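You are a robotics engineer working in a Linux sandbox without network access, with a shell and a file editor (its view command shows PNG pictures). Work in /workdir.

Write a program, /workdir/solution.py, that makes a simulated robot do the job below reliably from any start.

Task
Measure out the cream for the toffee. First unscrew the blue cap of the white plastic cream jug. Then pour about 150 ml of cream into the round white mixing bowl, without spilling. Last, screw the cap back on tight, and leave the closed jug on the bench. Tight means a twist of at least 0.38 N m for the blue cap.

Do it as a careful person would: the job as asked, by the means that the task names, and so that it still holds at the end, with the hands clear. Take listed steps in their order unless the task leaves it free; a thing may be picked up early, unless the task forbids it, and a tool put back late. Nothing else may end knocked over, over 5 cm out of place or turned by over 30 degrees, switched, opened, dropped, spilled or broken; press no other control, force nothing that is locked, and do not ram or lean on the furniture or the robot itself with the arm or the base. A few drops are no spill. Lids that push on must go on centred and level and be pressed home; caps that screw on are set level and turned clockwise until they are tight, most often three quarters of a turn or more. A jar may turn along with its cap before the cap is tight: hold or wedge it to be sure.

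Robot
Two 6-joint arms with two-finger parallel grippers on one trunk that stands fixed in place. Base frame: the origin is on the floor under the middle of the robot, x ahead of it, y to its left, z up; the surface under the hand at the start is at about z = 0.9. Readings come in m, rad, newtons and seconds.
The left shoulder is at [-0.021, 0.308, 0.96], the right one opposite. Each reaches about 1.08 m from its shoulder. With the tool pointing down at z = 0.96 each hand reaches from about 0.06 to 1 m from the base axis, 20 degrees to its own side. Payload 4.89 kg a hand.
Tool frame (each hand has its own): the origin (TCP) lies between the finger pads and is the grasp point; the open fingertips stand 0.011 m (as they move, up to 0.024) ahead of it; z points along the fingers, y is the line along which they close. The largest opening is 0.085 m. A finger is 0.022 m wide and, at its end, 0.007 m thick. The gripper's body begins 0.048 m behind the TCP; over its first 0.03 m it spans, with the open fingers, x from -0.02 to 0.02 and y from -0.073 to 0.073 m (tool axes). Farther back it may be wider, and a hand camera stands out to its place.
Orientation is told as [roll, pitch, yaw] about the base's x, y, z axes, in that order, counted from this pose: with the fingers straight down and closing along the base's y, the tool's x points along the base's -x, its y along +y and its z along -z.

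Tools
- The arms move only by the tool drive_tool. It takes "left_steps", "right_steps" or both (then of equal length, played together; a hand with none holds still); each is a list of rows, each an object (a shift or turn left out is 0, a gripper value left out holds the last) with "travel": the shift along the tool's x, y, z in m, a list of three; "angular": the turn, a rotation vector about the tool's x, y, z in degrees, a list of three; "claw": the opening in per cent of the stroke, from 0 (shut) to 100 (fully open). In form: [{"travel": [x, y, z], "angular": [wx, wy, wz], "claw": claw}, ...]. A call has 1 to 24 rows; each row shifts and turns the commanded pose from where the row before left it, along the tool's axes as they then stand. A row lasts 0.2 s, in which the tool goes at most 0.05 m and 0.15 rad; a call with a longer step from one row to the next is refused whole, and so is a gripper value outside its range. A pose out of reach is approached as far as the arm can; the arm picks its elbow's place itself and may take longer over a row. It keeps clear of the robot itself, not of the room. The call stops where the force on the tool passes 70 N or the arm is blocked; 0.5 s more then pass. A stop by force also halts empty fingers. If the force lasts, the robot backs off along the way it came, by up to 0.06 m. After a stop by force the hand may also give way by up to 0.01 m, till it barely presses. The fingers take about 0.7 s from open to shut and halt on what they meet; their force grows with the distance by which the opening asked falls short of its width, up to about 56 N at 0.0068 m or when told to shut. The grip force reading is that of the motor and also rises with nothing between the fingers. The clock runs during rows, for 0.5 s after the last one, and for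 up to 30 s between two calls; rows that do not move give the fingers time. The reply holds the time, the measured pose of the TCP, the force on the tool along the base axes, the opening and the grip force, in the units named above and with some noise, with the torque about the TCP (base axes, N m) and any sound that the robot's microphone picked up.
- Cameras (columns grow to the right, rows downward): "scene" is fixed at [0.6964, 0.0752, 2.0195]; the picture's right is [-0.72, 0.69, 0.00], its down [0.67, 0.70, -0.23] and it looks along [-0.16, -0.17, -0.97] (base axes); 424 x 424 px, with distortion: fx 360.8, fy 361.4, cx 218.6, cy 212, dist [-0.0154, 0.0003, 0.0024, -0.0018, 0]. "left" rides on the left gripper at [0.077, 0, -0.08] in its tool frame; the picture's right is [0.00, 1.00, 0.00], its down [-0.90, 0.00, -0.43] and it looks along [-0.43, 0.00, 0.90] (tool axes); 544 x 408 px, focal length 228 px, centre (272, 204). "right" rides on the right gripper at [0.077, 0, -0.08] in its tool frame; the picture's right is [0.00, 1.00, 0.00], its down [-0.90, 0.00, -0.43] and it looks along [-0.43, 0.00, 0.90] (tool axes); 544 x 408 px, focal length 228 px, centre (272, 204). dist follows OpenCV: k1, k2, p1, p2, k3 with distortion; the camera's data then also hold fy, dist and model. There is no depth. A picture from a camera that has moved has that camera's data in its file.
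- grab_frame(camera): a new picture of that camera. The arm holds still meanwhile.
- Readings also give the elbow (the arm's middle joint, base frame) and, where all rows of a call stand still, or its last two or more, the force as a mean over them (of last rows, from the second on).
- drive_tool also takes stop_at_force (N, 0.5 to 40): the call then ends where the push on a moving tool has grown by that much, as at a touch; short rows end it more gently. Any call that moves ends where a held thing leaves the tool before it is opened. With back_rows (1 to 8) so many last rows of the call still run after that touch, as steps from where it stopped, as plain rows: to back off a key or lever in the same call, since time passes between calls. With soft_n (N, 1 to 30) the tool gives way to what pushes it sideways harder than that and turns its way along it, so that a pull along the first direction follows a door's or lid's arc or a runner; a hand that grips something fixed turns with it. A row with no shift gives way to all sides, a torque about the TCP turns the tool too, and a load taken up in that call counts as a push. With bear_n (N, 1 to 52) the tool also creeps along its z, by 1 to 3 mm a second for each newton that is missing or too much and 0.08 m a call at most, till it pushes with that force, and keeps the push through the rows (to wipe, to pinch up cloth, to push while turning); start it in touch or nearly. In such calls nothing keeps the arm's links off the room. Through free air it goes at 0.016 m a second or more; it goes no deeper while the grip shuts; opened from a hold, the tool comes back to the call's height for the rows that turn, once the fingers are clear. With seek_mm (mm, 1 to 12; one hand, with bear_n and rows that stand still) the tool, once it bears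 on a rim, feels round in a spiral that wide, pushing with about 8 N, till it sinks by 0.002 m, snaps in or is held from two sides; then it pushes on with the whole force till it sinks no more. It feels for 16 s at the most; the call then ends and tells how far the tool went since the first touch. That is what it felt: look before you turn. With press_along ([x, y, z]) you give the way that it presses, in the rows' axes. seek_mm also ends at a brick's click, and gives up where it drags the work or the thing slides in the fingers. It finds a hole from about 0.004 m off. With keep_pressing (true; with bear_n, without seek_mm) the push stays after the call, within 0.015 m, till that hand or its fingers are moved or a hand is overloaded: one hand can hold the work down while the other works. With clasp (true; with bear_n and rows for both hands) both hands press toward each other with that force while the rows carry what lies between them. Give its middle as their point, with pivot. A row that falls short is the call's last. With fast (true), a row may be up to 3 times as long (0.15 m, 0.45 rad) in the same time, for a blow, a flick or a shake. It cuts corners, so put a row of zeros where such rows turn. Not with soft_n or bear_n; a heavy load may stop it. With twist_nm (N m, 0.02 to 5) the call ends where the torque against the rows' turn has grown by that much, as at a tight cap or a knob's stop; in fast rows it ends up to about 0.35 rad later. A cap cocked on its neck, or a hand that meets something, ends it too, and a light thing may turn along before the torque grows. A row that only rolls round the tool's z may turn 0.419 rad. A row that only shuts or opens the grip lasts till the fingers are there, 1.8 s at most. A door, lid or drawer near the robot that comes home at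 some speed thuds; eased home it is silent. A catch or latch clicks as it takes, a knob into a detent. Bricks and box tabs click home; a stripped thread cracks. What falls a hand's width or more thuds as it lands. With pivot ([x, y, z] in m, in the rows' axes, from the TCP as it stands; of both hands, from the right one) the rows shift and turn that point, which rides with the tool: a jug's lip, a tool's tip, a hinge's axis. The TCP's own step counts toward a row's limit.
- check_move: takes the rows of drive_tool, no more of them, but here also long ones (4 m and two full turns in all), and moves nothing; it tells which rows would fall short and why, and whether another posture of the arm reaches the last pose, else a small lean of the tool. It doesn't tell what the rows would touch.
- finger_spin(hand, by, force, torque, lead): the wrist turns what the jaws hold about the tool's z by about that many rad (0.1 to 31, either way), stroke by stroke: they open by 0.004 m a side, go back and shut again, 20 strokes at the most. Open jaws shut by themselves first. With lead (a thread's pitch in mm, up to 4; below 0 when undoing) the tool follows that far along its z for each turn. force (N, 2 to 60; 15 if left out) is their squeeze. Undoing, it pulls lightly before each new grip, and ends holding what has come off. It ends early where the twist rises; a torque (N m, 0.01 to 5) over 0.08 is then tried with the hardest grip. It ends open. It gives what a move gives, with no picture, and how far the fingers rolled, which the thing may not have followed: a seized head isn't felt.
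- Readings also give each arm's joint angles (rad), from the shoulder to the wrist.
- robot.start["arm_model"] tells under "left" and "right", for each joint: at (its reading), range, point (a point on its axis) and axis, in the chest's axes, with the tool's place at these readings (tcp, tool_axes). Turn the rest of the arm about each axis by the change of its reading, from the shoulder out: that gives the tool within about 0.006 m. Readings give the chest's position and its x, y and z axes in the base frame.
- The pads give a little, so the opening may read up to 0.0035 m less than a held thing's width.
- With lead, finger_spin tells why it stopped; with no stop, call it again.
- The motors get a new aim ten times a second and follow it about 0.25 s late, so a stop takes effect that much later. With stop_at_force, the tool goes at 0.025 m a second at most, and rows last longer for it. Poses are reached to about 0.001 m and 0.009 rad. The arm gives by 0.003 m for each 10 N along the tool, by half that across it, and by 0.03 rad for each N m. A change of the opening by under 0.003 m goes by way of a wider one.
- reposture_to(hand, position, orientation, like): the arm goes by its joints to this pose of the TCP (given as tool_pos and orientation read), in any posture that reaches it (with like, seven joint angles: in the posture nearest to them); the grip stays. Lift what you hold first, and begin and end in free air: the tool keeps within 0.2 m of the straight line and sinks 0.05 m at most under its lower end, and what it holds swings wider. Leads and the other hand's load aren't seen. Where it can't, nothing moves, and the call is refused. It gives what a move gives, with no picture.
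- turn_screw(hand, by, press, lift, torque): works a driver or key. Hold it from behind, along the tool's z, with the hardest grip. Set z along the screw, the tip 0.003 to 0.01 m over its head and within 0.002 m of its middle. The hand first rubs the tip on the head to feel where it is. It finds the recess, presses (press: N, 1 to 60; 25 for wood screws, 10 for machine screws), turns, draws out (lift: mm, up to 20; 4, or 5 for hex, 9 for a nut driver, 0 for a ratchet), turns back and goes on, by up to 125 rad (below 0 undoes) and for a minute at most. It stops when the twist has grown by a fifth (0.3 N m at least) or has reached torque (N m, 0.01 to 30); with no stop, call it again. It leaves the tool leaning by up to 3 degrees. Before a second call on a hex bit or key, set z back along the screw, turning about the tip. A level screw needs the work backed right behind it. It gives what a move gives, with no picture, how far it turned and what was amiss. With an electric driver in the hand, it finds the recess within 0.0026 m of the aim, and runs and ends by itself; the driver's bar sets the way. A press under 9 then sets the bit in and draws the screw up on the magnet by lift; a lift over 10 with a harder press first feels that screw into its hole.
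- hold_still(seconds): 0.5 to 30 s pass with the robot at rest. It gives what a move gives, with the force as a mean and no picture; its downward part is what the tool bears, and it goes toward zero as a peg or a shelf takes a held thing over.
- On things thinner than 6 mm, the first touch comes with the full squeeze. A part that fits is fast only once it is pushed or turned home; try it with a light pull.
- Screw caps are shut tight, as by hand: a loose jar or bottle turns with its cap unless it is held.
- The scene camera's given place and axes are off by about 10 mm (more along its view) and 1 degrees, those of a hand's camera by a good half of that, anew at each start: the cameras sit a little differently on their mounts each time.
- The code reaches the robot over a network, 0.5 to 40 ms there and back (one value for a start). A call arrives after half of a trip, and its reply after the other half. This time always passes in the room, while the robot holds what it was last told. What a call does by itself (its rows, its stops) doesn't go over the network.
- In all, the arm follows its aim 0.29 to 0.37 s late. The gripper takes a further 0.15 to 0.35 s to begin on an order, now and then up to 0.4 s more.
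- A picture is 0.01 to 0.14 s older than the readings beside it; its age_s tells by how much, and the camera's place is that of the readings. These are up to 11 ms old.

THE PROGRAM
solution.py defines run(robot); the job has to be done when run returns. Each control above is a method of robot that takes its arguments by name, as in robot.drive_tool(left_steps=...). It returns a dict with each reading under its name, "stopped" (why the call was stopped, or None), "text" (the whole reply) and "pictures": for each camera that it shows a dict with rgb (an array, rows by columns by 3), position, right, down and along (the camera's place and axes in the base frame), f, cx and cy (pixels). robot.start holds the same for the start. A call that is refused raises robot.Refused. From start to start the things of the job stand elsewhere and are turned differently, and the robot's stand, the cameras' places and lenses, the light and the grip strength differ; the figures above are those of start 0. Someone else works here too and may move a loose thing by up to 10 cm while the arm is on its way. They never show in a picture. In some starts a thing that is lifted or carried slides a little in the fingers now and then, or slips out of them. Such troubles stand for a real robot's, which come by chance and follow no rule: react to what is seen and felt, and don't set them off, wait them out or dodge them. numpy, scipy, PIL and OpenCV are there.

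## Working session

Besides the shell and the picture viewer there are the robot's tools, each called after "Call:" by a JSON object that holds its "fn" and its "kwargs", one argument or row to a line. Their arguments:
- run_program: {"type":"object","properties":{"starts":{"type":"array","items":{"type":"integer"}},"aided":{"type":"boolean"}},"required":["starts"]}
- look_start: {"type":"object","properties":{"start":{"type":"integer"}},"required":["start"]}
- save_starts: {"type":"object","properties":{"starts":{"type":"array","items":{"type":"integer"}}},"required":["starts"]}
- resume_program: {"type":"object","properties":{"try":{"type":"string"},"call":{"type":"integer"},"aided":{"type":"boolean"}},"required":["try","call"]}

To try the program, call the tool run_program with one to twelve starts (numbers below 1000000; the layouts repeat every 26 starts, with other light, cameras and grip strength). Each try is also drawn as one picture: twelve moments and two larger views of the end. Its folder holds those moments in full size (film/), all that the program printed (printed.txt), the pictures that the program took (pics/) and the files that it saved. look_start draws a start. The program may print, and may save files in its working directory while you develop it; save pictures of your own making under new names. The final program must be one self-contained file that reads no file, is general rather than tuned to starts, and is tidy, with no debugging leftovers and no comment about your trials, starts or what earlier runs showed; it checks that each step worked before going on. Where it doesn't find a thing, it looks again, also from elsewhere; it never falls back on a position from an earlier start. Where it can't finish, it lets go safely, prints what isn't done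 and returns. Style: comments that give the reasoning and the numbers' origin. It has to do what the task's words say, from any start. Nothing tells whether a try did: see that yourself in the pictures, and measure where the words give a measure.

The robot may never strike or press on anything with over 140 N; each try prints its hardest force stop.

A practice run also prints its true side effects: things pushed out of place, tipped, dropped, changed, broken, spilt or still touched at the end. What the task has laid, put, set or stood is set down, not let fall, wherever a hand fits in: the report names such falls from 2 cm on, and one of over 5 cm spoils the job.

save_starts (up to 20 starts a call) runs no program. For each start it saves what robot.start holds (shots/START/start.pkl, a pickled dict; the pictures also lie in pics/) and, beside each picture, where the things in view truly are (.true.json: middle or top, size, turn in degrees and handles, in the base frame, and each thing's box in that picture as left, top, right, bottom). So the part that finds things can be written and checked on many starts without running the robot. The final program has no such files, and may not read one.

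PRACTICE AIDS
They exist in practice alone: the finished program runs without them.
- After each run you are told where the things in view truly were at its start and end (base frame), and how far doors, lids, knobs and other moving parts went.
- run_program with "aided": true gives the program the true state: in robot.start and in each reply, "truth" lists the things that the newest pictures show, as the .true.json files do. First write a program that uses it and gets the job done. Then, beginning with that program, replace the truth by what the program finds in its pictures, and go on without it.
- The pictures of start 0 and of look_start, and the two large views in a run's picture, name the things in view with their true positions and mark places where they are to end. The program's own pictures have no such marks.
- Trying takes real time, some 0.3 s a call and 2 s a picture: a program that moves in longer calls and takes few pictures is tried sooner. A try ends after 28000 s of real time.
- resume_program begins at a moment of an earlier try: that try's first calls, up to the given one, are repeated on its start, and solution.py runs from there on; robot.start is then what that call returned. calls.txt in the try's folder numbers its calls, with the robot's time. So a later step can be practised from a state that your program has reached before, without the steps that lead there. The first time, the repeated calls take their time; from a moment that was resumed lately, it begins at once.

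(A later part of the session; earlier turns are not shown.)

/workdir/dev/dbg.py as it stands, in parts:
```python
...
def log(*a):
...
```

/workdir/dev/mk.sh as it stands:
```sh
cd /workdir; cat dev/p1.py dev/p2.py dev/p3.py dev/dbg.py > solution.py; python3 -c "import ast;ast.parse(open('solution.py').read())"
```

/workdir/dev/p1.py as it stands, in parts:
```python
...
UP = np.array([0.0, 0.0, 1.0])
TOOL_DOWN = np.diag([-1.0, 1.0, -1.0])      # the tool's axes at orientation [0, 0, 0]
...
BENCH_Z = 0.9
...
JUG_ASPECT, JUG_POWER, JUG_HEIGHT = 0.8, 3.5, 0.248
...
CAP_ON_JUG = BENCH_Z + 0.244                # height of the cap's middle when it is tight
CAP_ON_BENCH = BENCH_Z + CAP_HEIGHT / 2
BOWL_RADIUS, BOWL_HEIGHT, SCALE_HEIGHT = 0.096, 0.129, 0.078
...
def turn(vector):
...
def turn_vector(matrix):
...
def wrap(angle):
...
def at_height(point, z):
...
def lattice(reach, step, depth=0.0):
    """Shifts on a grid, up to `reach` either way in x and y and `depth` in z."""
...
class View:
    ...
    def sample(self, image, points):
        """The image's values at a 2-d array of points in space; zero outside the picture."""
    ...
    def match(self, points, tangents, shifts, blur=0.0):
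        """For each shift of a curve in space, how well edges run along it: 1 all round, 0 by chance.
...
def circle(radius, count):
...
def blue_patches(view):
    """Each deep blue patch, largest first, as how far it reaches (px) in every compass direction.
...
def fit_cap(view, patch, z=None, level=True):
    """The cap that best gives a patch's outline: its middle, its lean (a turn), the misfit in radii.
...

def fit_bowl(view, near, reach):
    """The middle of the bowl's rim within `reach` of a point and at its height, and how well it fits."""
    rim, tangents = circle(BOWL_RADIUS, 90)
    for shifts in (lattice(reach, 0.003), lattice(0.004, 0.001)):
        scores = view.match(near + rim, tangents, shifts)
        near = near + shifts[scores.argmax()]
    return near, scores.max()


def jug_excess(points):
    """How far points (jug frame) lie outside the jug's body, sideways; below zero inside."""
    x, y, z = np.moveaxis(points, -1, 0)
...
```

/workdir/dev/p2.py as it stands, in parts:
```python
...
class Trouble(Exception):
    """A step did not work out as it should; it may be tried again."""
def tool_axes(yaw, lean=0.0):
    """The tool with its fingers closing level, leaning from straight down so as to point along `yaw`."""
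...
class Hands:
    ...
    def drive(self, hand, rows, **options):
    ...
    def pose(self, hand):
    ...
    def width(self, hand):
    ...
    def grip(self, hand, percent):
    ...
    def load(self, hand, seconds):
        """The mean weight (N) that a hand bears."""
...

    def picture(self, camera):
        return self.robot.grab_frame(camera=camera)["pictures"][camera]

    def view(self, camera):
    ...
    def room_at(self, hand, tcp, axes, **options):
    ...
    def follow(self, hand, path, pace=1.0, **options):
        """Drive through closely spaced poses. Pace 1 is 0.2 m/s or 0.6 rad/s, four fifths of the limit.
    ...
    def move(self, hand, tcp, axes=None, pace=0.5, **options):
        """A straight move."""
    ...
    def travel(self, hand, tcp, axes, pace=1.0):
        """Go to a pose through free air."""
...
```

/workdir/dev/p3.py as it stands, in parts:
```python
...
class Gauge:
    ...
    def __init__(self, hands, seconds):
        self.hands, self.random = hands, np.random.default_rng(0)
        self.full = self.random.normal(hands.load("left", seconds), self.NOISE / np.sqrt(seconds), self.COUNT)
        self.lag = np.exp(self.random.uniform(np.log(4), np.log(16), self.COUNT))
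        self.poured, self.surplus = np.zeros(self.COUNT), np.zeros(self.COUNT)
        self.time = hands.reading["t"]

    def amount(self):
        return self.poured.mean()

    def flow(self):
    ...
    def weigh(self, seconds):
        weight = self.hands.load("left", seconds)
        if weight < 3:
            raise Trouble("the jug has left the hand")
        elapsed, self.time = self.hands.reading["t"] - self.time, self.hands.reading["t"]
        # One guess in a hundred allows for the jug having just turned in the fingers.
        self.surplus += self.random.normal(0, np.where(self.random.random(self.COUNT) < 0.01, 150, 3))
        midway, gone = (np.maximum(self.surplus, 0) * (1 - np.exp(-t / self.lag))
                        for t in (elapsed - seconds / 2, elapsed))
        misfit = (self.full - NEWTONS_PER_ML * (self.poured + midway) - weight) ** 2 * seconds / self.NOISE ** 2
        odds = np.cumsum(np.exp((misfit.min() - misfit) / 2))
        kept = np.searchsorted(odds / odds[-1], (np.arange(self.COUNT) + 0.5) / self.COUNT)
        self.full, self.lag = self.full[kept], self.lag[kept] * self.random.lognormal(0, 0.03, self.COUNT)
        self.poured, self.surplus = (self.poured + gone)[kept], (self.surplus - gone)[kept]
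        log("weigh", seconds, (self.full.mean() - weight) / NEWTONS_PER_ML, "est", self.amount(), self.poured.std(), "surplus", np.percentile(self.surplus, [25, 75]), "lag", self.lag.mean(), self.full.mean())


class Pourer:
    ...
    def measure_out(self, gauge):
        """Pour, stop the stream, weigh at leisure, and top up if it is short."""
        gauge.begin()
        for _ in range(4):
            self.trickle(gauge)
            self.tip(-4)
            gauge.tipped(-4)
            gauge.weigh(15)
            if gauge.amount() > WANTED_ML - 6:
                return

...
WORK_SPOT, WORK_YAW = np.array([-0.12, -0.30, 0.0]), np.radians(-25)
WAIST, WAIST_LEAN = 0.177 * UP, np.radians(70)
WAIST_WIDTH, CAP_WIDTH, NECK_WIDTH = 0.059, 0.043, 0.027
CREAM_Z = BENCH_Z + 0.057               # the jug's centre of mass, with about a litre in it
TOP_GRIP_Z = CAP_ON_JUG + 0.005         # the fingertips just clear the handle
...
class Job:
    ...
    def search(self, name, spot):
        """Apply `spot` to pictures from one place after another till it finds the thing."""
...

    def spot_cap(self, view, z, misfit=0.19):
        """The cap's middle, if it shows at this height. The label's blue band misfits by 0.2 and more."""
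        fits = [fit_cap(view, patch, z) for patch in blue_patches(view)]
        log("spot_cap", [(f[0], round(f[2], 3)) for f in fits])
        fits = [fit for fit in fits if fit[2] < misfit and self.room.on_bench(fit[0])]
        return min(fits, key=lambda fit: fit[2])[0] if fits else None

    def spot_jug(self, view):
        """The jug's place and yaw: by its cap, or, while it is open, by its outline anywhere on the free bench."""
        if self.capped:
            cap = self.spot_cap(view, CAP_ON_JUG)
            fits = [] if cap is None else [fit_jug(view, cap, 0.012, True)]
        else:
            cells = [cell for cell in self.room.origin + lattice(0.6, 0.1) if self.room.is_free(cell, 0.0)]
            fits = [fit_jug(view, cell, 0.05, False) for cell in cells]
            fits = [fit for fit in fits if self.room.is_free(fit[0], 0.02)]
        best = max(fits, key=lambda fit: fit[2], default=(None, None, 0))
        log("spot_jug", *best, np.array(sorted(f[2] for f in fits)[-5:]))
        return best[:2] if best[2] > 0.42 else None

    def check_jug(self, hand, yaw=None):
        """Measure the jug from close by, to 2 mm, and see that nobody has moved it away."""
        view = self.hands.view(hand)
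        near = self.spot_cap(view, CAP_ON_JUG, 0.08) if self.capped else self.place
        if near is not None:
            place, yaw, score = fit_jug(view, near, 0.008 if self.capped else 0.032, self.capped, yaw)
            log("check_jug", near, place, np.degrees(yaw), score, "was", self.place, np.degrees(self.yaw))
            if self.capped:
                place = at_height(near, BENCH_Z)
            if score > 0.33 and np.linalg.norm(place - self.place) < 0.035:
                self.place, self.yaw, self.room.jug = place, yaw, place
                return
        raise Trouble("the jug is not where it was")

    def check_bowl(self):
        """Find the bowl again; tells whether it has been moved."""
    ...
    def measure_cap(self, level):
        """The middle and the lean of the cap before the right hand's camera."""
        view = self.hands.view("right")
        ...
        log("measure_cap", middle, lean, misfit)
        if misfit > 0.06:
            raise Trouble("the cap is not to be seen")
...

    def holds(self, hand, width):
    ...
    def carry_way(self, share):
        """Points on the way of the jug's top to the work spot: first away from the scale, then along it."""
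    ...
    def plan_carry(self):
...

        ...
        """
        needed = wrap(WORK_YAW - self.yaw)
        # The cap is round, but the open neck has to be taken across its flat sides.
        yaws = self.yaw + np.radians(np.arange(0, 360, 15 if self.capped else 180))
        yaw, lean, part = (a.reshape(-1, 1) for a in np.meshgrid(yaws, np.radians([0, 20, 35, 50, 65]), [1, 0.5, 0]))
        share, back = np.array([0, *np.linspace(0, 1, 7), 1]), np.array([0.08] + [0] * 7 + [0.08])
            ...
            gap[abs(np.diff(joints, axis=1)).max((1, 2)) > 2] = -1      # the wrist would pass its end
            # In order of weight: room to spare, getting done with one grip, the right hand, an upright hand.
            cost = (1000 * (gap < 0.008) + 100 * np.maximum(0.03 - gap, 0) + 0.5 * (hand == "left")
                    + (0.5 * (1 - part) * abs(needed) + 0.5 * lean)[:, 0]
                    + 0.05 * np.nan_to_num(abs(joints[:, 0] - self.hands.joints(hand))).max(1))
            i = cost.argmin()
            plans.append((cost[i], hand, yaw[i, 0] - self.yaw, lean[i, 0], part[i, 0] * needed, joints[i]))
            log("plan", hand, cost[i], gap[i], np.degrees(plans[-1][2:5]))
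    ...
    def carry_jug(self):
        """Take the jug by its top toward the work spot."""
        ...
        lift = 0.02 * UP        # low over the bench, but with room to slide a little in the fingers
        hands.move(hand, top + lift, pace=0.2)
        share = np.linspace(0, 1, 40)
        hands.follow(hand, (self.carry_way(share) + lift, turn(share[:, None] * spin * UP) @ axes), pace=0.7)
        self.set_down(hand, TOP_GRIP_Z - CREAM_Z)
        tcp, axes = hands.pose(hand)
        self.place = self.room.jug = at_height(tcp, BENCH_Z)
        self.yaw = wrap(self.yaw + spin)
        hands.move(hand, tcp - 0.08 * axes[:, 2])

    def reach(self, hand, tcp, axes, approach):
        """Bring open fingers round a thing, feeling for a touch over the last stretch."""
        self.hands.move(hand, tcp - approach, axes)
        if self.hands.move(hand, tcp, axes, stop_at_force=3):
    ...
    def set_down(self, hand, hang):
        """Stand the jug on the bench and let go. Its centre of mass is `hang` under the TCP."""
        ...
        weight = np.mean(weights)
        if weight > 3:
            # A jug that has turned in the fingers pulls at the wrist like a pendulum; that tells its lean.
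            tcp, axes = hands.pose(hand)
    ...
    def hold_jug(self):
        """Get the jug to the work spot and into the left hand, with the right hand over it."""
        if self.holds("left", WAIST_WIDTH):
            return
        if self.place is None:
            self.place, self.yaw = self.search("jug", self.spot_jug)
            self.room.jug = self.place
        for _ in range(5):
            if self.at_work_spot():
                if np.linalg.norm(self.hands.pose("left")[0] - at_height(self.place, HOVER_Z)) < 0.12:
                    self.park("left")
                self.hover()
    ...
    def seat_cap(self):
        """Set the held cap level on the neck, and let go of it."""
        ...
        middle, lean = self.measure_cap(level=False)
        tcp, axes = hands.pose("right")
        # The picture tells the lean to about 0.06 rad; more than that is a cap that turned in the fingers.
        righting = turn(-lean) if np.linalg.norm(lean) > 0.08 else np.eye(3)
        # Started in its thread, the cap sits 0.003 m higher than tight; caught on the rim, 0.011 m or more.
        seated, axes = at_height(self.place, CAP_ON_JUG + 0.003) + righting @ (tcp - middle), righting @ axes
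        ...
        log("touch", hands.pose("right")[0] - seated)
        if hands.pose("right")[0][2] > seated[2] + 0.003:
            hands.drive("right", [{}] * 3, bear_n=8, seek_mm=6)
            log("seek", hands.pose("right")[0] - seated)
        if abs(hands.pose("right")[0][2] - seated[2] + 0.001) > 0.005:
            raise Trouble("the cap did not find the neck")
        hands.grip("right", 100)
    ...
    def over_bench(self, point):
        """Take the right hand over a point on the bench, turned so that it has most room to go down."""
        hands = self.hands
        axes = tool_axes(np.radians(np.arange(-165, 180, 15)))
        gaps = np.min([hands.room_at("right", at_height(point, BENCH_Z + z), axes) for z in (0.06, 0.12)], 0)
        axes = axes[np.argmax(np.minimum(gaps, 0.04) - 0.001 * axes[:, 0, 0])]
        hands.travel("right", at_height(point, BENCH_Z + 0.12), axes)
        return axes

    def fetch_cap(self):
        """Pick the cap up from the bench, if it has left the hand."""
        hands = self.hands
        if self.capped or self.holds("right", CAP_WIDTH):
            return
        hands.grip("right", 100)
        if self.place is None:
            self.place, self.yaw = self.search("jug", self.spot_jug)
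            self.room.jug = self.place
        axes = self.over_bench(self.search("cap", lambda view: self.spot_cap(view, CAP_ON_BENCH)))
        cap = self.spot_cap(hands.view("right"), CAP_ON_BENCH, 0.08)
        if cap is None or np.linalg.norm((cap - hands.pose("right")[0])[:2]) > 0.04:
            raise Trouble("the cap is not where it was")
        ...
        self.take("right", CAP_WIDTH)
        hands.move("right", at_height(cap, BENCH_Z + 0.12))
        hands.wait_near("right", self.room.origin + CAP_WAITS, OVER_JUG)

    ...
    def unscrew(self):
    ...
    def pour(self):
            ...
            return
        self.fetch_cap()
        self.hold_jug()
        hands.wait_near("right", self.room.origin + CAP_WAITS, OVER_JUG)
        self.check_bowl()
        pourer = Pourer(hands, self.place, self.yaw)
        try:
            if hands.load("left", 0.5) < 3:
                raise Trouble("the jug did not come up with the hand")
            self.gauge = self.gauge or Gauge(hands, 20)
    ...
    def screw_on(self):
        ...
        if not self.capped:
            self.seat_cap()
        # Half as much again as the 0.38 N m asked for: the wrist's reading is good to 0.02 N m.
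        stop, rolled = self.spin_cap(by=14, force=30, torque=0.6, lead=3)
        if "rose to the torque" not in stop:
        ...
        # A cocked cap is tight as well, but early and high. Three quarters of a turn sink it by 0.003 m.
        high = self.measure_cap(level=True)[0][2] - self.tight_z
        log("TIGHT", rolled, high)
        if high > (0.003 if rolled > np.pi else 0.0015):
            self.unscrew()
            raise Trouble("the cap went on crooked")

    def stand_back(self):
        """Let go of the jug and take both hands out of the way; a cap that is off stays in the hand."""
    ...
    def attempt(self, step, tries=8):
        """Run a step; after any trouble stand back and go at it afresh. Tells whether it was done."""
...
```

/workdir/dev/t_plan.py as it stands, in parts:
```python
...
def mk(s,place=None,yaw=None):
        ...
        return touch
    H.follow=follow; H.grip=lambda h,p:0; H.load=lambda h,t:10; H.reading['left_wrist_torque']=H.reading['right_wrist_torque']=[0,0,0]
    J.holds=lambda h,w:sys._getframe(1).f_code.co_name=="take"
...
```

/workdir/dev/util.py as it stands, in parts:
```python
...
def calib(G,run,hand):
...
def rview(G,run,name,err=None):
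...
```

View /workdir/dev/m.png

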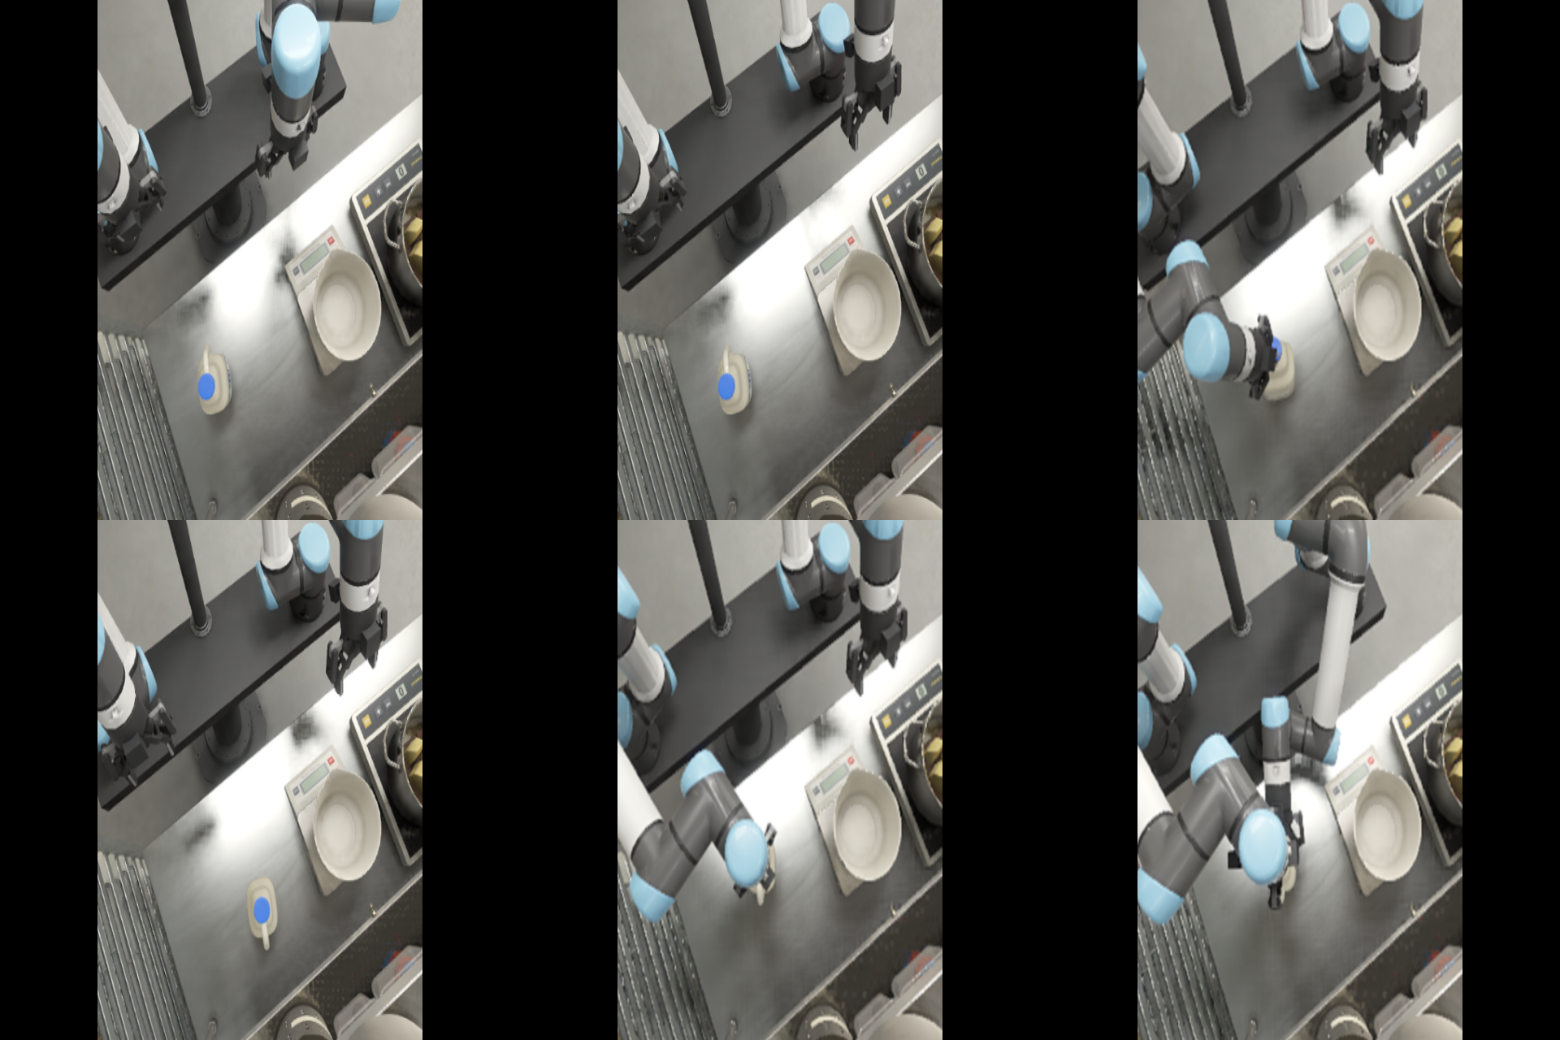

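```bash
cd /workdir; cp dev/p1.py /tmp/p1.bak; cp dev/p3.py /tmp/p3.bak; python3 - <<'EOF'
def sub(f, pairs):
    s=open(f).read()
    for a,b in pairs:
        assert s.count(a)==1,(s.count(a),a)
        s=s.replace(a,b)
    open(f,'w').write(s)
sub('dev/p1.py',[('''def fit_bowl(view, near, reach):
    """The middle of the bowl's rim within `reach` of a point and at its height, and how well it fits."""
    rim, tangents = circle(BOWL_RADIUS, 90)
    for shifts in (lattice(reach, 0.003), lattice(0.004, 0.001)):
        scores = view.match(near + rim, tangents, shifts)
        near''','''def fit_bowl(view, near, reach):
    """The middle of the bowl's rim within `reach` of a point and at its height, and how well it fits."""
    rim, tangents = circle(BOWL_RADIUS, 90)
    inside = np.vstack([0.4 * rim[::6], 0.8 * rim[::3]])
    white = (view.rgb.min(2) > np.median(view.rgb.min(2))) * view.free
    for shifts in (lattice(reach, 0.003), lattice(0.004, 0.001)):
        scores = view.match(near + rim, tangents, shifts)
        if reach > 2 * BOWL_RADIUS:     # a wide search takes in the pan, which is as round but not white inside
            shares = [view.sample(white, near + part[:, None] + inside).mean(1) for part in np.array_split(shifts, 4)]
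            scores *= np.minimum(np.concatenate(shares) / 0.6, 1)
        near''')])
sub('dev/p3.py',[
('''        self.full = self.random.normal(hands.load("left", seconds), self.NOISE / np.sqrt(seconds), self.COUNT)
''','''        self.full = self.random.normal(self.read(seconds), self.NOISE / np.sqrt(seconds), self.COUNT)
'''),
('''    def amount(self):
        return self.poured.mean()
''','''    def read(self, seconds):
        weight = self.hands.load("left", seconds)
        if not self.hands.bears("left"):
            raise Trouble("the jug has left the hand")
        return weight

    def amount(self):
        return self.poured.mean()
'''),
('''        weight = self.hands.load("left", seconds)
        if weight < 3:
            raise Trouble("the jug has left the hand")
        elapsed''','''        weight = self.read(seconds)
        elapsed'''),
('WANTED_ML - 6:','WANTED_ML - 8:'),
('''            if hands.load("left", 0.5) < 3:
''','''            if not hands.bears("left"):
'''),
('0.059, 0.043, 0.027','0.059, 0.043, 0.031'),
# looking
('''    def spot_cap(self, view, z, misfit=0.19):
        """The cap's middle, if it shows at this height. The label's blue band misfits by 0.2 and more."""
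        fits = [fit_cap(view, patch, z) for patch in blue_patches(view)]
''','''    def spot_cap(self, view, heights, misfit):
        """The cap's middle, if it shows at one of these heights.

        In full view it misfits by less than 0.06, the label's blue band by about 0.2 and more.
        """
        fits = [fit_cap(view, patch, z) for patch in blue_patches(view) for z in heights]
'''),
('cap = self.spot_cap(view, CAP_ON_JUG)\n','cap = self.spot_cap(view, [CAP_ON_JUG], 0.16)\n'),
('self.spot_cap(view, CAP_ON_JUG, 0.08)','self.spot_cap(view, [CAP_ON_JUG], 0.08)'),
('''    def check_jug(self, hand, yaw=None):
''','''    def find_jug(self):
        if self.place is None:
            self.place, self.yaw = self.search("jug", self.spot_jug)
            self.room.jug = self.place

    def check_jug(self, hand, yaw=None):
'''),
('''        if self.holds("left", WAIST_WIDTH):
            return
        if self.place is None:
            self.place, self.yaw = self.search("jug", self.spot_jug)
            self.room.jug = self.place
''','''        if self.holds("left", WAIST_WIDTH):
            return
        self.find_jug()
'''),
# carrying
('''        # The cap is round, but the open neck has to be taken across its flat sides.
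        yaws = self.yaw + np.radians(np.arange(0, 360, 15 if self.capped else 180))
''','''        yaws = self.yaw + np.radians(np.arange(0, 360, 15))
'''),
('''            # In order of weight: room to spare, getting done with one grip, the right hand, an upright hand.
            cost = (1000 * (gap < 0.008) + 100 * np.maximum(0.03 - gap, 0) + 0.5 * (hand == "left")
                    + (0.5 * (1 - part) * abs(needed) + 0.5 * lean)[:, 0]
''','''            # In order of weight: room to spare, getting done with one grip, the right hand, an upright
            # hand, and, as the open neck isn't round like the cap, a grip across its flat sides.
            askew = 0 if self.capped else abs(np.sin(2 * (yaw - self.yaw)))
            cost = (1000 * (gap < 0.008) + 100 * np.maximum(0.03 - gap, 0) + 0.5 * (hand == "left")
                    + (0.6 * (1 - part) * abs(needed) + 0.5 * lean + 0.3 * askew)[:, 0]
'''),
('''        hands.move(hand, top + lift, pace=0.2)
        share = np.linspace(0, 1, 40)
        hands.follow(hand, (self.carry_way(share) + lift, turn(share[:, None] * spin * UP) @ axes), pace=0.7)
        self.set_down(hand, TOP_GRIP_Z - CREAM_Z)
        tcp, axes = hands.pose(hand)
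        self.place = self.room.jug = at_height(tcp, BENCH_Z)
        self.yaw = wrap(self.yaw + spin)
''','''        hands.move(hand, top + lift, pace=0.2)
        if not hands.bears(hand):
            raise Trouble("the jug did not come up with the hand")
        # Should it slide down till it meets the bench, the move ends there rather than drag it over.
        share = np.linspace(0, 1, 40)
        way = self.carry_way(share) + lift, turn(share[:, None] * spin * UP) @ axes
        hands.follow(hand, way, pace=0.7, stop_at_force=4)
        self.yaw = wrap(self.yaw + turn_vector(hands.pose(hand)[1] @ axes.T)[2])
        self.set_down(hand, TOP_GRIP_Z - CREAM_Z)
        tcp, axes = hands.pose(hand)
        self.place = self.room.jug = at_height(tcp, BENCH_Z)
'''),
('''        if weight > 3:
            # A jug that has turned''','''        if hands.bears(hand):
            # A jug that has turned'''),
# the cap
('''        tcp, axes = hands.pose("right")
        # The picture tells''','''        tcp, axes = hands.pose("right")
        if np.linalg.norm(middle - tcp) > 0.04:
            raise Trouble("the cap has left the hand")
        # The picture tells'''),
('''        if hands.pose("right")[0][2] > seated[2] + 0.003:
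            hands.drive("right", [{}] * 3, bear_n=8, seek_mm=6)
            log("seek", hands.pose("right")[0] - seated)
''','''        for _ in range(3):      # it may sink in two stages, off the rim and then off the thread
            if hands.pose("right")[0][2] > seated[2] + 0.002:
                hands.drive("right", [{}] * 3, bear_n=8, seek_mm=6)
                log("seek", hands.pose("right")[0] - seated)
'''),
('''        if abs(hands.pose("right")[0][2] - seated[2] + 0.001) > 0.005:
''','''        if not -0.008 < hands.pose("right")[0][2] - seated[2] < 0.003:
'''),
('''        """Take the right hand over a point on the bench, turned so that it has most room to go down."""
        hands = self.hands
        axes = tool_axes(np.radians(np.arange(-165, 180, 15)))
        gaps = np.min([hands.room_at("right", at_height(point, BENCH_Z + z), axes) for z in (0.06, 0.12)], 0)
        axes = axes[np.argmax(np.minimum(gaps, 0.04) - 0.001 * axes[:, 0, 0])]
        hands.travel("right", at_height(point, BENCH_Z + 0.12), axes)
        return axes
''','''        """Take the right hand over a point on the bench, turned and if need be leaning so as to have room below."""
        hands = self.hands
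        yaw, lean = (np.radians(a.ravel()) for a in np.meshgrid(np.arange(-165, 180, 15), [0, 15, 30]))
        axes = tool_axes(yaw, lean)
        gaps = np.min([hands.room_at("right", at_height(point, BENCH_Z + z), axes) for z in (0.05, 0.1)], 0)
        axes = axes[np.argmax(np.minimum(gaps, 0.025) - 0.02 * lean + 0.001 * np.cos(yaw))]
        hands.travel("right", at_height(point, BENCH_Z + 0.1), axes)
        return axes
'''),
('''        """Pick the cap up from the bench, if it has left the hand."""
        hands = self.hands
        if self.capped or self.holds("right", CAP_WIDTH):
            return
        hands.grip("right", 100)
        if self.place is None:
            self.place, self.yaw = self.search("jug", self.spot_jug)
            self.room.jug = self.place
        axes = self.over_bench(self.search("cap", lambda view: self.spot_cap(view, CAP_ON_BENCH)))
        cap = self.spot_cap(hands.view("right"), CAP_ON_BENCH, 0.08)
''','''        """If the cap has left the hand, look for it; pick it up unless it has dropped back on the neck."""
        hands = self.hands
        if self.capped or self.holds("right", CAP_WIDTH):
            return
        self.stand_back()
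        cap = self.search("cap", lambda view: self.spot_cap(view, [CAP_ON_BENCH, CAP_ON_JUG], 0.1))
        self.capped = cap[2] > BENCH_Z + JUG_HEIGHT / 2
        if self.capped:
            return
        self.find_jug()
        axes = self.over_bench(cap)
        cap = self.spot_cap(hands.view("right"), [CAP_ON_BENCH], 0.08)
'''),
('''        hands.move("right", at_height(cap, BENCH_Z + 0.12))
''','''        hands.move("right", at_height(cap, BENCH_Z + 0.1))
'''),
('''        if self.place is None:
            self.place, self.yaw = self.search("jug", self.spot_jug)
            self.room.jug = self.place
        spots = self.room.origin + WORK_SPOT + circle(0.14, 12)[0]
        self.over_bench(spots[self.hands.room_at("right", spots + 0.1 * UP, TOOL_DOWN).argmax()])
        self.hands.move("right", self.hands.pose("right")[0] - 0.12 * UP, stop_at_force=4)
''','''        self.find_jug()
        spots = self.room.origin + WORK_SPOT + circle(0.14, 12)[0]
        self.over_bench(spots[self.hands.room_at("right", spots + 0.1 * UP, TOOL_DOWN).argmax()])
        self.hands.move("right", self.hands.pose("right")[0] - 0.1 * UP, pace=0.1, stop_at_force=4)
'''),
('''        self.fetch_cap()
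        self.hold_jug()
        hands.wait_near''','''        self.fetch_cap()
        self.unscrew()
        self.hold_jug()
        hands.wait_near'''),
('''        self.check_bowl()
        pourer''','''        if not self.holds("right", CAP_WIDTH):
            raise Trouble("the cap has left the hand")
        self.check_bowl()
        pourer'''),
('''            self.seat_cap()
        # Half''','''            self.seat_cap()
        self.check_seat(0.007)
        # Half'''),
('''        high = self.measure_cap(level=True)[0][2] - self.tight_z
        log("TIGHT", rolled, high)
        if high > (0.003 if rolled > np.pi else 0.0015):
            self.unscrew()
            raise Trouble("the cap went on crooked")
''','''        self.check_seat(0.003 if rolled > np.pi else 0.0015)

    def check_seat(self, allowance):
        """Take the cap off again if it sits higher than it did at first by more than this."""
        high = self.measure_cap(level=True)[0][2] - self.tight_z
        log("HIGH", high * 1000)
        if high > allowance:
            self.unscrew()
            raise Trouble("the cap went on crooked")
'''),
])
sub('dev/p2.py',[('''    def picture(self, camera):
''','''    def bears(self, hand):
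        """Whether the jug, of 9 to 10 N, hangs in a hand. A single reading is good to about 1 N."""
        return self.reading[hand + "_contact_force"][2] < -4

    def picture(self, camera):
''')])
EOF
sh dev/mk.sh; ls runs/019_start1025/pics runs/018_start1014/pics | grep png | tr '\n' ' '; grep -c . runs/018_start1014/calls.txt; grep -n "finger_spin" runs/018_start1014/calls.txt runs/019_start1025/calls.txt; grep hold_still runs/018_start1014/trace.txt | head -2 | cut -c1-600
```

```text
000_left.png 000_right.png 000_scene.png 001_left.png 002_right.png 003_scene.png 005_left.png 006_scene.png 007_scene.png 011_right.png 030_right.png 050_right.png 053_right.png 061_right.png 062_right.png 073_scene.png 079_scene.png 131_right.png 134_right.png 138_right.png 139_right.png 147_right.png 157_right.png 158_right.png 000_left.png 000_right.png 000_scene.png 001_left.png 002_right.png 003_scene.png 005_left.png 006_scene.png 007_scene.png 011_left.png 033_right.png 037_right.png 042_right.png 043_right.png 052_scene.png 058_scene.png 139_right.png 141_right.png 146_right.png 147_right.png 158_scene.png 161_right.png 164_right.png 168_right.png 169_right.png 176_right.png 185_right.png 186_right.png 137
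runs/018_start1014/calls.txt:55:55 111.9 s finger_spin
runs/018_start1014/calls.txt:128:128 298.1 s finger_spin
runs/019_start1025/calls.txt:38:38 92.2 s finger_spin
runs/019_start1025/calls.txt:153:153 406.3 s finger_spin
26.4 hold_still {'seconds': 0.5} ('l', [0.4173, 0.2051, 1.3207], [0.0, -0.405, 0.0], [0.02, 0.13, 0.13], [0.01, 0.0, 0.01], 0.0854) ('r', [0.5149, -0.1774, 1.1681], [0.009, -0.869, -2.03], [-0.01, -0.15, -10.44], [0.04, -0.02, -0.02], 0.0422)  []
27.4 hold_still {'seconds': 0.5} ('l', [0.4173, 0.2051, 1.3207], [0.0, -0.405, 0.0], [0.03, 0.0, -0.06], [-0.02, -0.01, -0.01], 0.0854) ('r', [0.5149, -0.1774, 1.168], [0.009, -0.869, -2.03], [0.03, 0.16, -10.34], [0.04, 0.0, -0.03], 0.0422)  []
```

```bash
cd /workdir; python3 - <<'EOF'
s=open('dev/p2.py').read()
s=s.replace('''return self.reading[hand + "_contact_force"][2] < -4''','''return self.reading[hand + "_contact_force"][2] < -4 and self.width(hand) > 0.02''')
open('dev/p2.py','w').write(s)
EOF
cat > dev/t5.py <<'EOF'
import sys; sys.path.insert(0,'/workdir/dev')
from util import *
G={}; exec(open('dev/p1.py').read(),G)
for run,names in (('018_start1014',['062','147','158']),('019_start1025',['043','176','186'])):
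    e=calib(G,run,'right')
    for n in names:
        v=rview(G,run,n+'_right',e); p=G['blue_patches'](v)
        for lv in (True,False):
            print(run,n,lv,*min((G['fit_cap'](v,q,level=lv) for q in p),key=lambda f:f[2]))
EOF
python3 dev/t5.py; python3 dev/t3.py | awk '{print $1,$2,$3,$4,$5,$6}' | tr '\n' ';'; python3 dev/t_plan.py open 0 | cut -c1-250
```

```text
018_start1014 062 True [ 0.5176 -0.1733  1.1433] [0. 0. 0.] 0.013992153278955458
018_start1014 062 False [ 0.5176 -0.1732  1.1437] [-0.0735  0.0202  0.    ] 0.013429633985789391
018_start1014 147 True [ 0.5196 -0.1715  1.1463] [0. 0. 0.] 0.014595102010153517
018_start1014 147 False [ 0.5196 -0.1715  1.1467] [-0.0649  0.0216  0.    ] 0.014195569384767112
018_start1014 158 True [ 0.5195 -0.1718  1.1431] [0. 0. 0.] 0.012866815303121924
018_start1014 158 False [ 0.5195 -0.1717  1.1436] [-0.0713  0.0399  0.    ] 0.012122382305293953
019_start1025 043 True [ 0.5632 -0.022   1.1405] [0. 0. 0.] 0.019512860330004666
019_start1025 043 False [ 0.5631 -0.0222  1.1414] [-0.081   0.0656  0.    ] 0.017744648556396077
019_start1025 176 True [ 0.5594 -0.0207  1.1447] [0. 0. 0.] 0.020654493197176424
019_start1025 176 False [ 0.5593 -0.021   1.146 ] [-0.0905  0.0847  0.    ] 0.016852332366357657
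019_start1025 186 True [ 0.5575 -0.0194  1.1409] [0. 0. 0.] 0.019369355522155247
019_start1025 186 False [ 0.5574 -0.0196  1.1421] [-0.1352 -0.0034  0.    ] 0.016078861267876787
0 bowl 0.77 [-3. -3.] |;1 bowl 0.82 [-6. 5.] |;2 bowl 0.87 [-8. -7.] |;3 bowl 0.75 [ 3. 33.];4 bowl 0.89 [ 3. -10.];5 bowl 0.90 [6. 0.] |;6 bowl 0.84 [ 11. -16.];7 bowl 0.85 [-5. 6.] |;8 bowl 0.89 [4. 2.] |;9 bowl 0.72 [-10. -3.] |;10 bowl 0.87 [-5. 2.] |;11 bowl 0.92 [-19. -4.] |;12 bowl 0.87 [ 6. 13.];13 bowl 0.89 [-17. 5.] |;14 bowl 0.88 [-6. 7.] |;15 bowl 0.85 [12. 0.] |;16 bowl 0.89 [ 6. 11.];17 bowl 0.90 [18. -8.] |;18 bowl 0.88 [-34. 9.] |;19 bowl 0.77 [ -7. -24.];20 bowl 0.89 [-2. 15.] |;21 bowl 0.84 [3. 0.] |;22 bowl 0.85 [-3. 4.] |;23 bowl 0.94 [-10. 6.] |;24 bowl 0.91 [-10. 14.] |;25 bowl 0.69 [-4. 16.] |;1000 bowl 0.91 [26. 0.] |;1001 bowl 0.92 [-3. 21.] |;1002 bowl 0.85 [ -7. -17.];1003 bowl 0.91 [-16. -13.] |;1004 bowl 0.88 [18. -2.] |;1005 bowl 0.85 [-22. -11.] |;1006 bowl 0.90 [13. 3.] |;1007 bowl 0.88 [-6. -6.] |;1008 bowl 0.91 [13. 4.] |;1009 bowl 0.93 [3. 3.] |;1010 bowl 0.90 [ 5. 11.];1011 bowl 0.87 [-8. 9.] |;1012 bowl 0.90 [-30. 5.] |;1013 bowl 0.75 [ -4. -27.];1014 bowl 0.81 [ 14. -16.];1015 bowl 0.88 [ 14. -17.];1016 bowl 0.84 [ 7. 15.];1017 bowl 0.93 [-12. -6.] |;1018 bowl 0.87 [-16. 8.] |;1019 bowl 0.87 [-11. 11.] |;1020 bowl 0.80 [15. 3.] |;1021 bowl 0.85 [ 8. -1.];1022 bowl 0.84 [-23. -2.] |;1023 bowl 0.79 [12. -4.] |;1024 bowl 0.76 [22. 19.] |;1025 bowl 0.82 [10. 32.] |;1026 bowl 0.80 [3. 7.] |;1027 bowl 0.92 [-14. 11.] |;1028 bowl 0.85 [ -9. -20.];1029 bowl 0.92 [-5. 15.] |;1030 bowl 0.87 [ -8. -18.];1031 bowl 0.78 [19. -2.] |;1032 bowl 0.91 [11. -1.] |;1033 bowl 0.84 [-0. -8.] |;1034 bowl 0.91 [-0. 13.] |;1035 bowl 0.89 [ 7. -8.];1036 bowl 0.77 [-23. 8.] |;1037 bowl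 0.81 [10. 0.] |;1038 bowl 0.85 [-27. -7.] |;1039 bowl 0.76 [20. 11.] |;0 [-0.02 -0.35] -165 TROUBLE the jug did not come up with the hand [('l', (1.1), [60, 35, 140])] [(0.039, 'l', 'travel', 'carry_jug', 937), (0.04, 'l', 'move', 'reach', 960)] [] 1.0s
1 [-0.25 -0.22] 149 TROUBLE the jug did not come up with the hand [('l', (0.8), [270, 20, -174])] [(0.046, 'l', 'move', 'reach', 960), (0.046, 'l', 'move', 'reach', 961)] [] 0.5s
2 [-0.03 -0.24] 16 TROUBLE the jug did not come up with the hand [('l', (0.7), [270, 20, -41])] [(0.075, 'r', 'travel', 'wait_near', 581), (0.081, 'l', 'move', 'reach', 961)] [] 0.5s
3 [ 0.1  -0.22] -179 TROUBLE the jug did not come up with the hand [('l', (2.6), [180, 50, 0])] [(0.036, 'l', 'move', 'carry_jug', 945), (0.045, 'l', 'move', 'reach', 961)] [] 0.5s
4 [ 0.07 -0.41] 83 TROUBLE the jug did not come up with the hand [('l', (0.9), [270, 35, -108])] [(0.035, 'l', 'move', 'carry_jug', 945), (0.042, 'l', 'move', 'reach', 961)] [] 0.8s
5 [-0.19 -0.2 ] 15 TROUBLE the jug did not come up with the hand [('l', (0.7), [0, 20, -40])] [(0.063, 'r', 'travel', 'wait_near', 581), (0.07, 'l', 'move', 'reach', 960)] [] 0.5s
6 [-0.15 -0.31] -170 TROUBLE the jug did not come up with the hand [('l', (0.6), [90, 0, 145])] [(0.065, 'r', 'travel', 'wait_near', 581), (0.08, 'l', 'move', 'reach', 960)] [] 0.5s
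7 [-0.21 -0.25] 53 TROUBLE the jug did not come up with the hand [('l', (0.5), [270, 0, -78])] [(0.05, 'r', 'travel', 'wait_near', 581), (0.072, 'l', 'move', 'reach', 960)] [] 0.4s
8 [-0.03 -0.32] 179 TROUBLE the jug did not come up with the hand [('l', (1.6), [90, 20, 78])] [(0.065, 'l', 'move', 'reach', 960), (0.065, 'l', 'travel', 'carry_jug', 937)] [] 0.4s
9 [ 0.11 -0.25] 54 TROUBLE the jug did not come up with the hand [('l', (1.2), [285, 50, -79])] [(0.018, 'l', 'move', 'carry_jug', 945), (0.03, 'l', 'move', 'reach', 961)] [] 1.1s
10 [ 0.   -0.32] -131 TROUBLE the jug did not come up with the hand [('l', (1.0), [60, 20, 106])] [(0.034, 'r', 'travel', 'wait_near', 581), (0.057, 'l', 'move', 'reach', 960)] [] 0.4s
11 [ 0.01 -0.29] -68 TROUBLE the jug did not come up with the hand [('l', (0.7), [0, 20, 43])] [(0.011, 'r', 'travel', 'wait_near', 581), (0.048, 'l', 'move', 'reach', 960)] [] 0.7s
12 [-0.08 -0.2 ] 156 TROUBLE the jug did not come up with the hand [('l', (1.7), [90, 20, 89])] [(0.024, 'r', 'travel', 'wait_near', 581), (0.071, 'l', 'move', 'reach', 961)] [] 0.7s
13 [-0.12 -0.28] -64 TROUBLE the jug did not come up with the hand [('l', (0.7), [0, 20, 39])] [(0.071, 'r', 'travel', 'wait_near', 581), (0.105, 'l', 'move', 'carry_jug', 945)] [] 0.4s
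14 [-0.03 -0.34] -39 TROUBLE the jug did not come up with the hand [('l', (0.8), [0, 35, 14])] [(0.105, 'l', 'move', 'carry_jug', 945), (0.105, 'l', 'move', 'reach', 960)] [] 0.4s
15 [ 0.08 -0.36] 44 TROUBLE the jug did not come up with the hand [('l', (1.0), [270, 50, -69])] [(0.04, 'l', 'move', 'carry_jug', 945), (0.048, 'l', 'move', 'reach', 961)] [] 0.4s
16 [-0.23 -0.21] 103 TROUBLE the jug did not come up with the hand [('l', (0.5), [180, 0, -128])] [(0.045, 'r', 'travel', 'wait_near', 581), (0.103, 'l', 'move', 'reach', 960)] [] 0.4s
17 [-0.17 -0.2 ] -159 TROUBLE the jug did not come up with the hand [('l', (0.8), [0, 20, 134])] [(0.037, 'r', 'travel', 'wait_near', 581), (0.096, 'l', 'move', 'carry_jug', 945)] [] 0.8s
18 [-0.13 -0.38] -18 TROUBLE the jug did not come up with the hand [('l', (0.8), [0, 35, -7])] [(0.051, 'l', 'move', 'reach', 960), (0.051, 'l', 'travel', 'carry_jug', 937)] [] 0.4s
19 [ 0.04 -0.36] -161 TROUBLE the jug did not come up with the hand [('l', (1.6), [90, 35, 68])] [(0.034, 'l', 'move', 'reach', 960), (0.034, 'l', 'travel', 'carry_jug', 937)] [] 0.7s
20 [-0.11 -0.37] -147 TROUBLE the jug did not come up with the hand [('l', (1.2), [45, 35, 122])] [(0.048, 'r', 'travel', 'wait_near', 581), (0.105, 'l', 'move', 'carry_jug', 945)] [] 0.4s
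21 [-0.04 -0.35] 62 TROUBLE the jug did not come up with the hand [('l', (0.7), [270, 20, -87])] [(0.081, 'r', 'travel', 'wait_near', 581), (0.105, 'l', 'move', 'carry_jug', 945)] [] 0.5s
22 [-0.18 -0.18] -49 TROUBLE the jug did not come up with the hand [('l', (0.7), [0, 20, 24])] [(0.094, 'r', 'travel', 'wait_near', 581), (0.105, 'l', 'move', 'carry_jug', 945)] [] 0.4s
23 [-0.22 -0.26] 154 TROUBLE the jug did not come up with the hand [('l', (0.5), [180, 0, -179])] [(0.042, 'r', 'travel', 'wait_near', 581), (0.065, 'l', 'travel', 'carry_jug', 937)] [] 0.8s
24 [-0.09 -0.18] 0 TROUBLE the jug did not come up with the hand [('l', (0.7), [0, 20, -25])] [(0.062, 'l', 'move', 'carry_jug', 945), (0.062, 'l', 'move', 'reach', 961)] [] 0.4s
25 [-0.1  -0.26] 178 TROUBLE the jug did not come up with the hand [('l', (1.1), [45, 20, 157])] [(0.075, 'r', 'travel', 'wait_near', 581), (0.086, 'l', 'move', 'reach', 960)] [] 0.4s
```

```bash
cd /workdir; python3 - <<'EOF'
s=open('dev/p3.py').read()
s=s.replace('self.spot_cap(view, [CAP_ON_JUG], 0.08)','self.spot_cap(view, [CAP_ON_JUG], 0.1)').replace('[CAP_ON_BENCH], 0.08)','[CAP_ON_BENCH], 0.1)').replace('if misfit > 0.06:','if misfit > 0.1:')
s=s.replace('def spot_cap(self, view, heights, misfit):','def spot_cap(self, view, heights, misfit=0.1):').replace('], 0.1)','])')
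open('dev/p3.py','w').write(s)
s=open('dev/t_plan.py').read()
s=s.replace("H.follow=follow;","H.follow=follow; H.bears=lambda h:True;")
open('dev/t_plan.py','w').write(s)
EOF
diff /tmp/p3.bak dev/p3.py | grep spot_cap
cat > dev/x1.py <<'EOF'

def _run(robot):
    global WORK_SPOT, WORK_YAW
    job = Job(robot)
    job.attempt(job.survey) and job.attempt(job.unscrew)
    log("=== loose cap")
    def loose():
        job.fetch_cap(); job.hold_jug()
        if not job.capped: job.seat_cap()
    job.attempt(loose, 3); job.attempt(job.unscrew, 2)
    log("=== lay down")
    job.attempt(job.lay_cap_down, 3)
    job.stand_back()
    log("=== displace")
    keep = WORK_SPOT, WORK_YAW
    WORK_SPOT, WORK_YAW = np.array([-0.16, -0.2, 0]), np.radians(-60)
    def displace():
        job.find_jug(); job.carry_jug()
    job.attempt(displace, 2)
    WORK_SPOT, WORK_YAW = keep
    job.stand_back()
    log("=== screw on")
    job.attempt(job.screw_on, 4)
    job.stand_back()
EOF
sh dev/mk.sh; cat dev/x1.py >> solution.py; (python3 dev/t_plan.py open 0 > /tmp/open0.txt 2>&1 &)
```

```text
<     def spot_cap(self, view, z, misfit=0.19):
>     def spot_cap(self, view, heights, misfit=0.1):
<             cap = self.spot_cap(view, CAP_ON_JUG)
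>             cap = self.spot_cap(view, [CAP_ON_JUG], 0.16)
<         near = self.spot_cap(view, CAP_ON_JUG, 0.08) if self.capped else self.place
>         near = self.spot_cap(view, [CAP_ON_JUG]) if self.capped else self.place
<         axes = self.over_bench(self.search("cap", lambda view: self.spot_cap(view, CAP_ON_BENCH)))
<         cap = self.spot_cap(hands.view("right"), CAP_ON_BENCH, 0.08)
>         cap = self.search("cap", lambda view: self.spot_cap(view, [CAP_ON_BENCH, CAP_ON_JUG]))
>         cap = self.spot_cap(hands.view("right"), [CAP_ON_BENCH])
```

Call:
{"fn": "run_program", "kwargs": {
  "starts": [23],
  "aided": true
}}

```text
start 23: the program ran to its end; ended at 379 s after 192 calls; force stops 0; side effects: cream jug/cap tipped; picture: runs/020_start23/film.png
truly, at the start (base frame, m): cream jug middle [0.566, -0.24, 1.024], turned 163.0 degrees; white mixing bowl middle [0.642, 0.172, 1.042], turned 180.0 degrees; blue cap middle [0.576, -0.243, 1.144], turned 163.0 degrees; pin magnet middle [0.762, 0.102, 1.316], turned 0.0 degrees; bench scale tare key middle [0.5, 0.101, 0.939], slid to -0.0 (shut 0.0, open 0.002); bench scale power key middle [0.5, 0.241, 0.939], slid to -0.0 (shut 0.0, open 0.002); round cake tin middle [0.435, -0.612, 1.183], turned -140.0 degrees
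truly, at the end (base frame, m): cream jug middle [0.52, -0.125, 1.024], turned -17.0 degrees; white mixing bowl middle [0.642, 0.172, 1.042], turned -180.0 degrees; pin magnet middle [0.762, 0.102, 1.316], turned 0.0 degrees; hob power key middle [0.487, 0.387, 0.964], slid to -0.0 (shut 0.0, open 0.002); bench scale power key middle [0.5, 0.241, 0.939], slid to -0.0 (shut 0.0, open 0.002); butter piece middle [0.619, 0.451, 1.059], turned -168.0 degrees; hob plus key middle [0.487, 0.435, 0.964], slid to -0.0 (shut 0.0, open 0.002); bench scale tare key middle [0.5, 0.101, 0.939], slid to -0.0 (shut 0.0, open 0.002); butter piece middle [0.68, 0.445, 1.063], turned -162.0 degrees; hob minus key middle [0.487, 0.473, 0.964], slid to -0.0 (shut 0.0, open 0.002); butter piece middle [0.61, 0.538, 1.066], turned -180.0 degrees; round cake tin middle [0.435, -0.612, 1.183], turned -140.0 degrees; bench scale middle [0.603, 0.172, 0.939], turned -90.0 degrees; butter piece middle [0.672, 0.503, 1.058], turned -166.0 degrees
truly, parts that move: bench scale tare key slides from 0 (shut) to 2 (open) mm: -0 at the start, -0 to -0 on the way, -0 at the end; bench scale power key slides from 0 (shut) to 2 (open) mm: -0 at the start, -0 to -0 on the way, -0 at the end; hob power key slides from 0 (shut) to 2 (open) mm: -0 at the start, -0 to -0 on the way, -0 at the end; hob plus key slides from 0 (shut) to 2 (open) mm: -0 at the start, -0 to -0 on the way, -0 at the end; hob minus key slides from 0 (shut) to 2 (open) mm: -0 at the start, -0 to -0 on the way, -0 at the end
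y([0.5414, 0.067 , 1.1416]), np.float64(0.977))]
[361] spot_jug None None 0 []
[363]     true cream jug [0.52, -0.125, 1.024] -17.000 0
[363] spot_cap [(array([ 0.7715, -0.1012,  1.1438]), np.float64(0.202))]
[363] spot_jug None None 0 []
[363]     true cream jug [0.52, -0.125, 1.024] -17.000 0
[363] spot_cap [(array([10.2386,  1.9624,  1.1445]), np.float64(0.987)), (array([0.5627, 0.0829, 1.1392]), np.float64(1.076))]
[363] spot_jug None None 0 []
screw_on: the jug is not to be seen
[365]     true cream jug [0.52, -0.125, 1.024] -17.000 0
[365] spot_cap [(array([ 0.7716, -0.1012,  1.1438]), np.float64(0.202))]
[365] spot_jug None None 0 []
[365]     true cream jug [0.52, -0.125, 1.024] -17.000 0
[365] spot_cap [(array([ 0.7716, -0.1012,  1.1438]), np.float64(0.201))]
[365] spot_jug None None 0 []
[365]     true cream jug [0.52, -0.125, 1.024] -17.000 0
[365] spot_cap [(array([ 0.5161, -0.1721,  1.1413]), np.float64(1.0))]
[365] spot_jug None None 0 []
[368]     true cream jug [0.52, -0.125, 1.024] -17.000 0
[368] spot_cap [(array([ 0.7715, -0.1012,  1.1438]), np.float64(0.202))]
[368] spot_jug None None 0 []
[368]     true cream jug [0.52, -0.125, 1.024] -17.000 0
[368] spot_cap [(array([ 0.6442, -0.1353,  1.1415]), np.float64(0.739))]
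[368] spot_jug None None 0 []
[373]     true cream jug [0.52, -0.125, 1.024] -17.000 0
[373] spot_cap [(array([ 0.7715, -0.1012,  1.1438]), np.float64(0.202))]
[373] spot_jug None None 0 []
[373]     true cream jug [0.52, -0.125, 1.024] -17.000 0
[373] spot_cap [(array([ 0.5026, -0.2373,  1.131 ]), np.float64(1.847)), (array([ 0.4016, -0.2167,  1.1072]), np.float64(4.793)), (array([12794370.8744, 12742780.6291,        1.144 ]), np.float64(5.286))]
[373] spot_jug None None 0 []
[375]     true cream jug [0.52, -0.125, 1.024] -17.000 0
[375] spot_cap [(array([ 0.7715, -0.1012,  1.1438]), np.float64(0.203))]
[375] spot_jug None None 0 []
[375]     true cream jug [0.52, -0.125, 1.024] -17.000 0
[375] spot_cap [(array([0.5422, 0.0669, 1.1416]), np.float64(0.966))]
[375] spot_jug None None 0 []
[377]     true cream jug [0.52, -0.125, 1.024] -17.000 0
[377] spot_cap [(array([ 0.7716, -0.1012,  1.1438]), np.float64(0.204))]
[377] spot_jug None None 0 []
[377]     true cream jug [0.52, -0.125, 1.024] -17.000 0
[377] spot_cap [(array([10.6054,  2.0475,  1.1444]), np.float64(0.986)), (array([0.5607, 0.0815, 1.1392]), np.float64(1.076))]
[377] spot_jug None None 0 []
screw_on: the jug is not to be seen
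[379] END real 566.517 cpu 74.106
```

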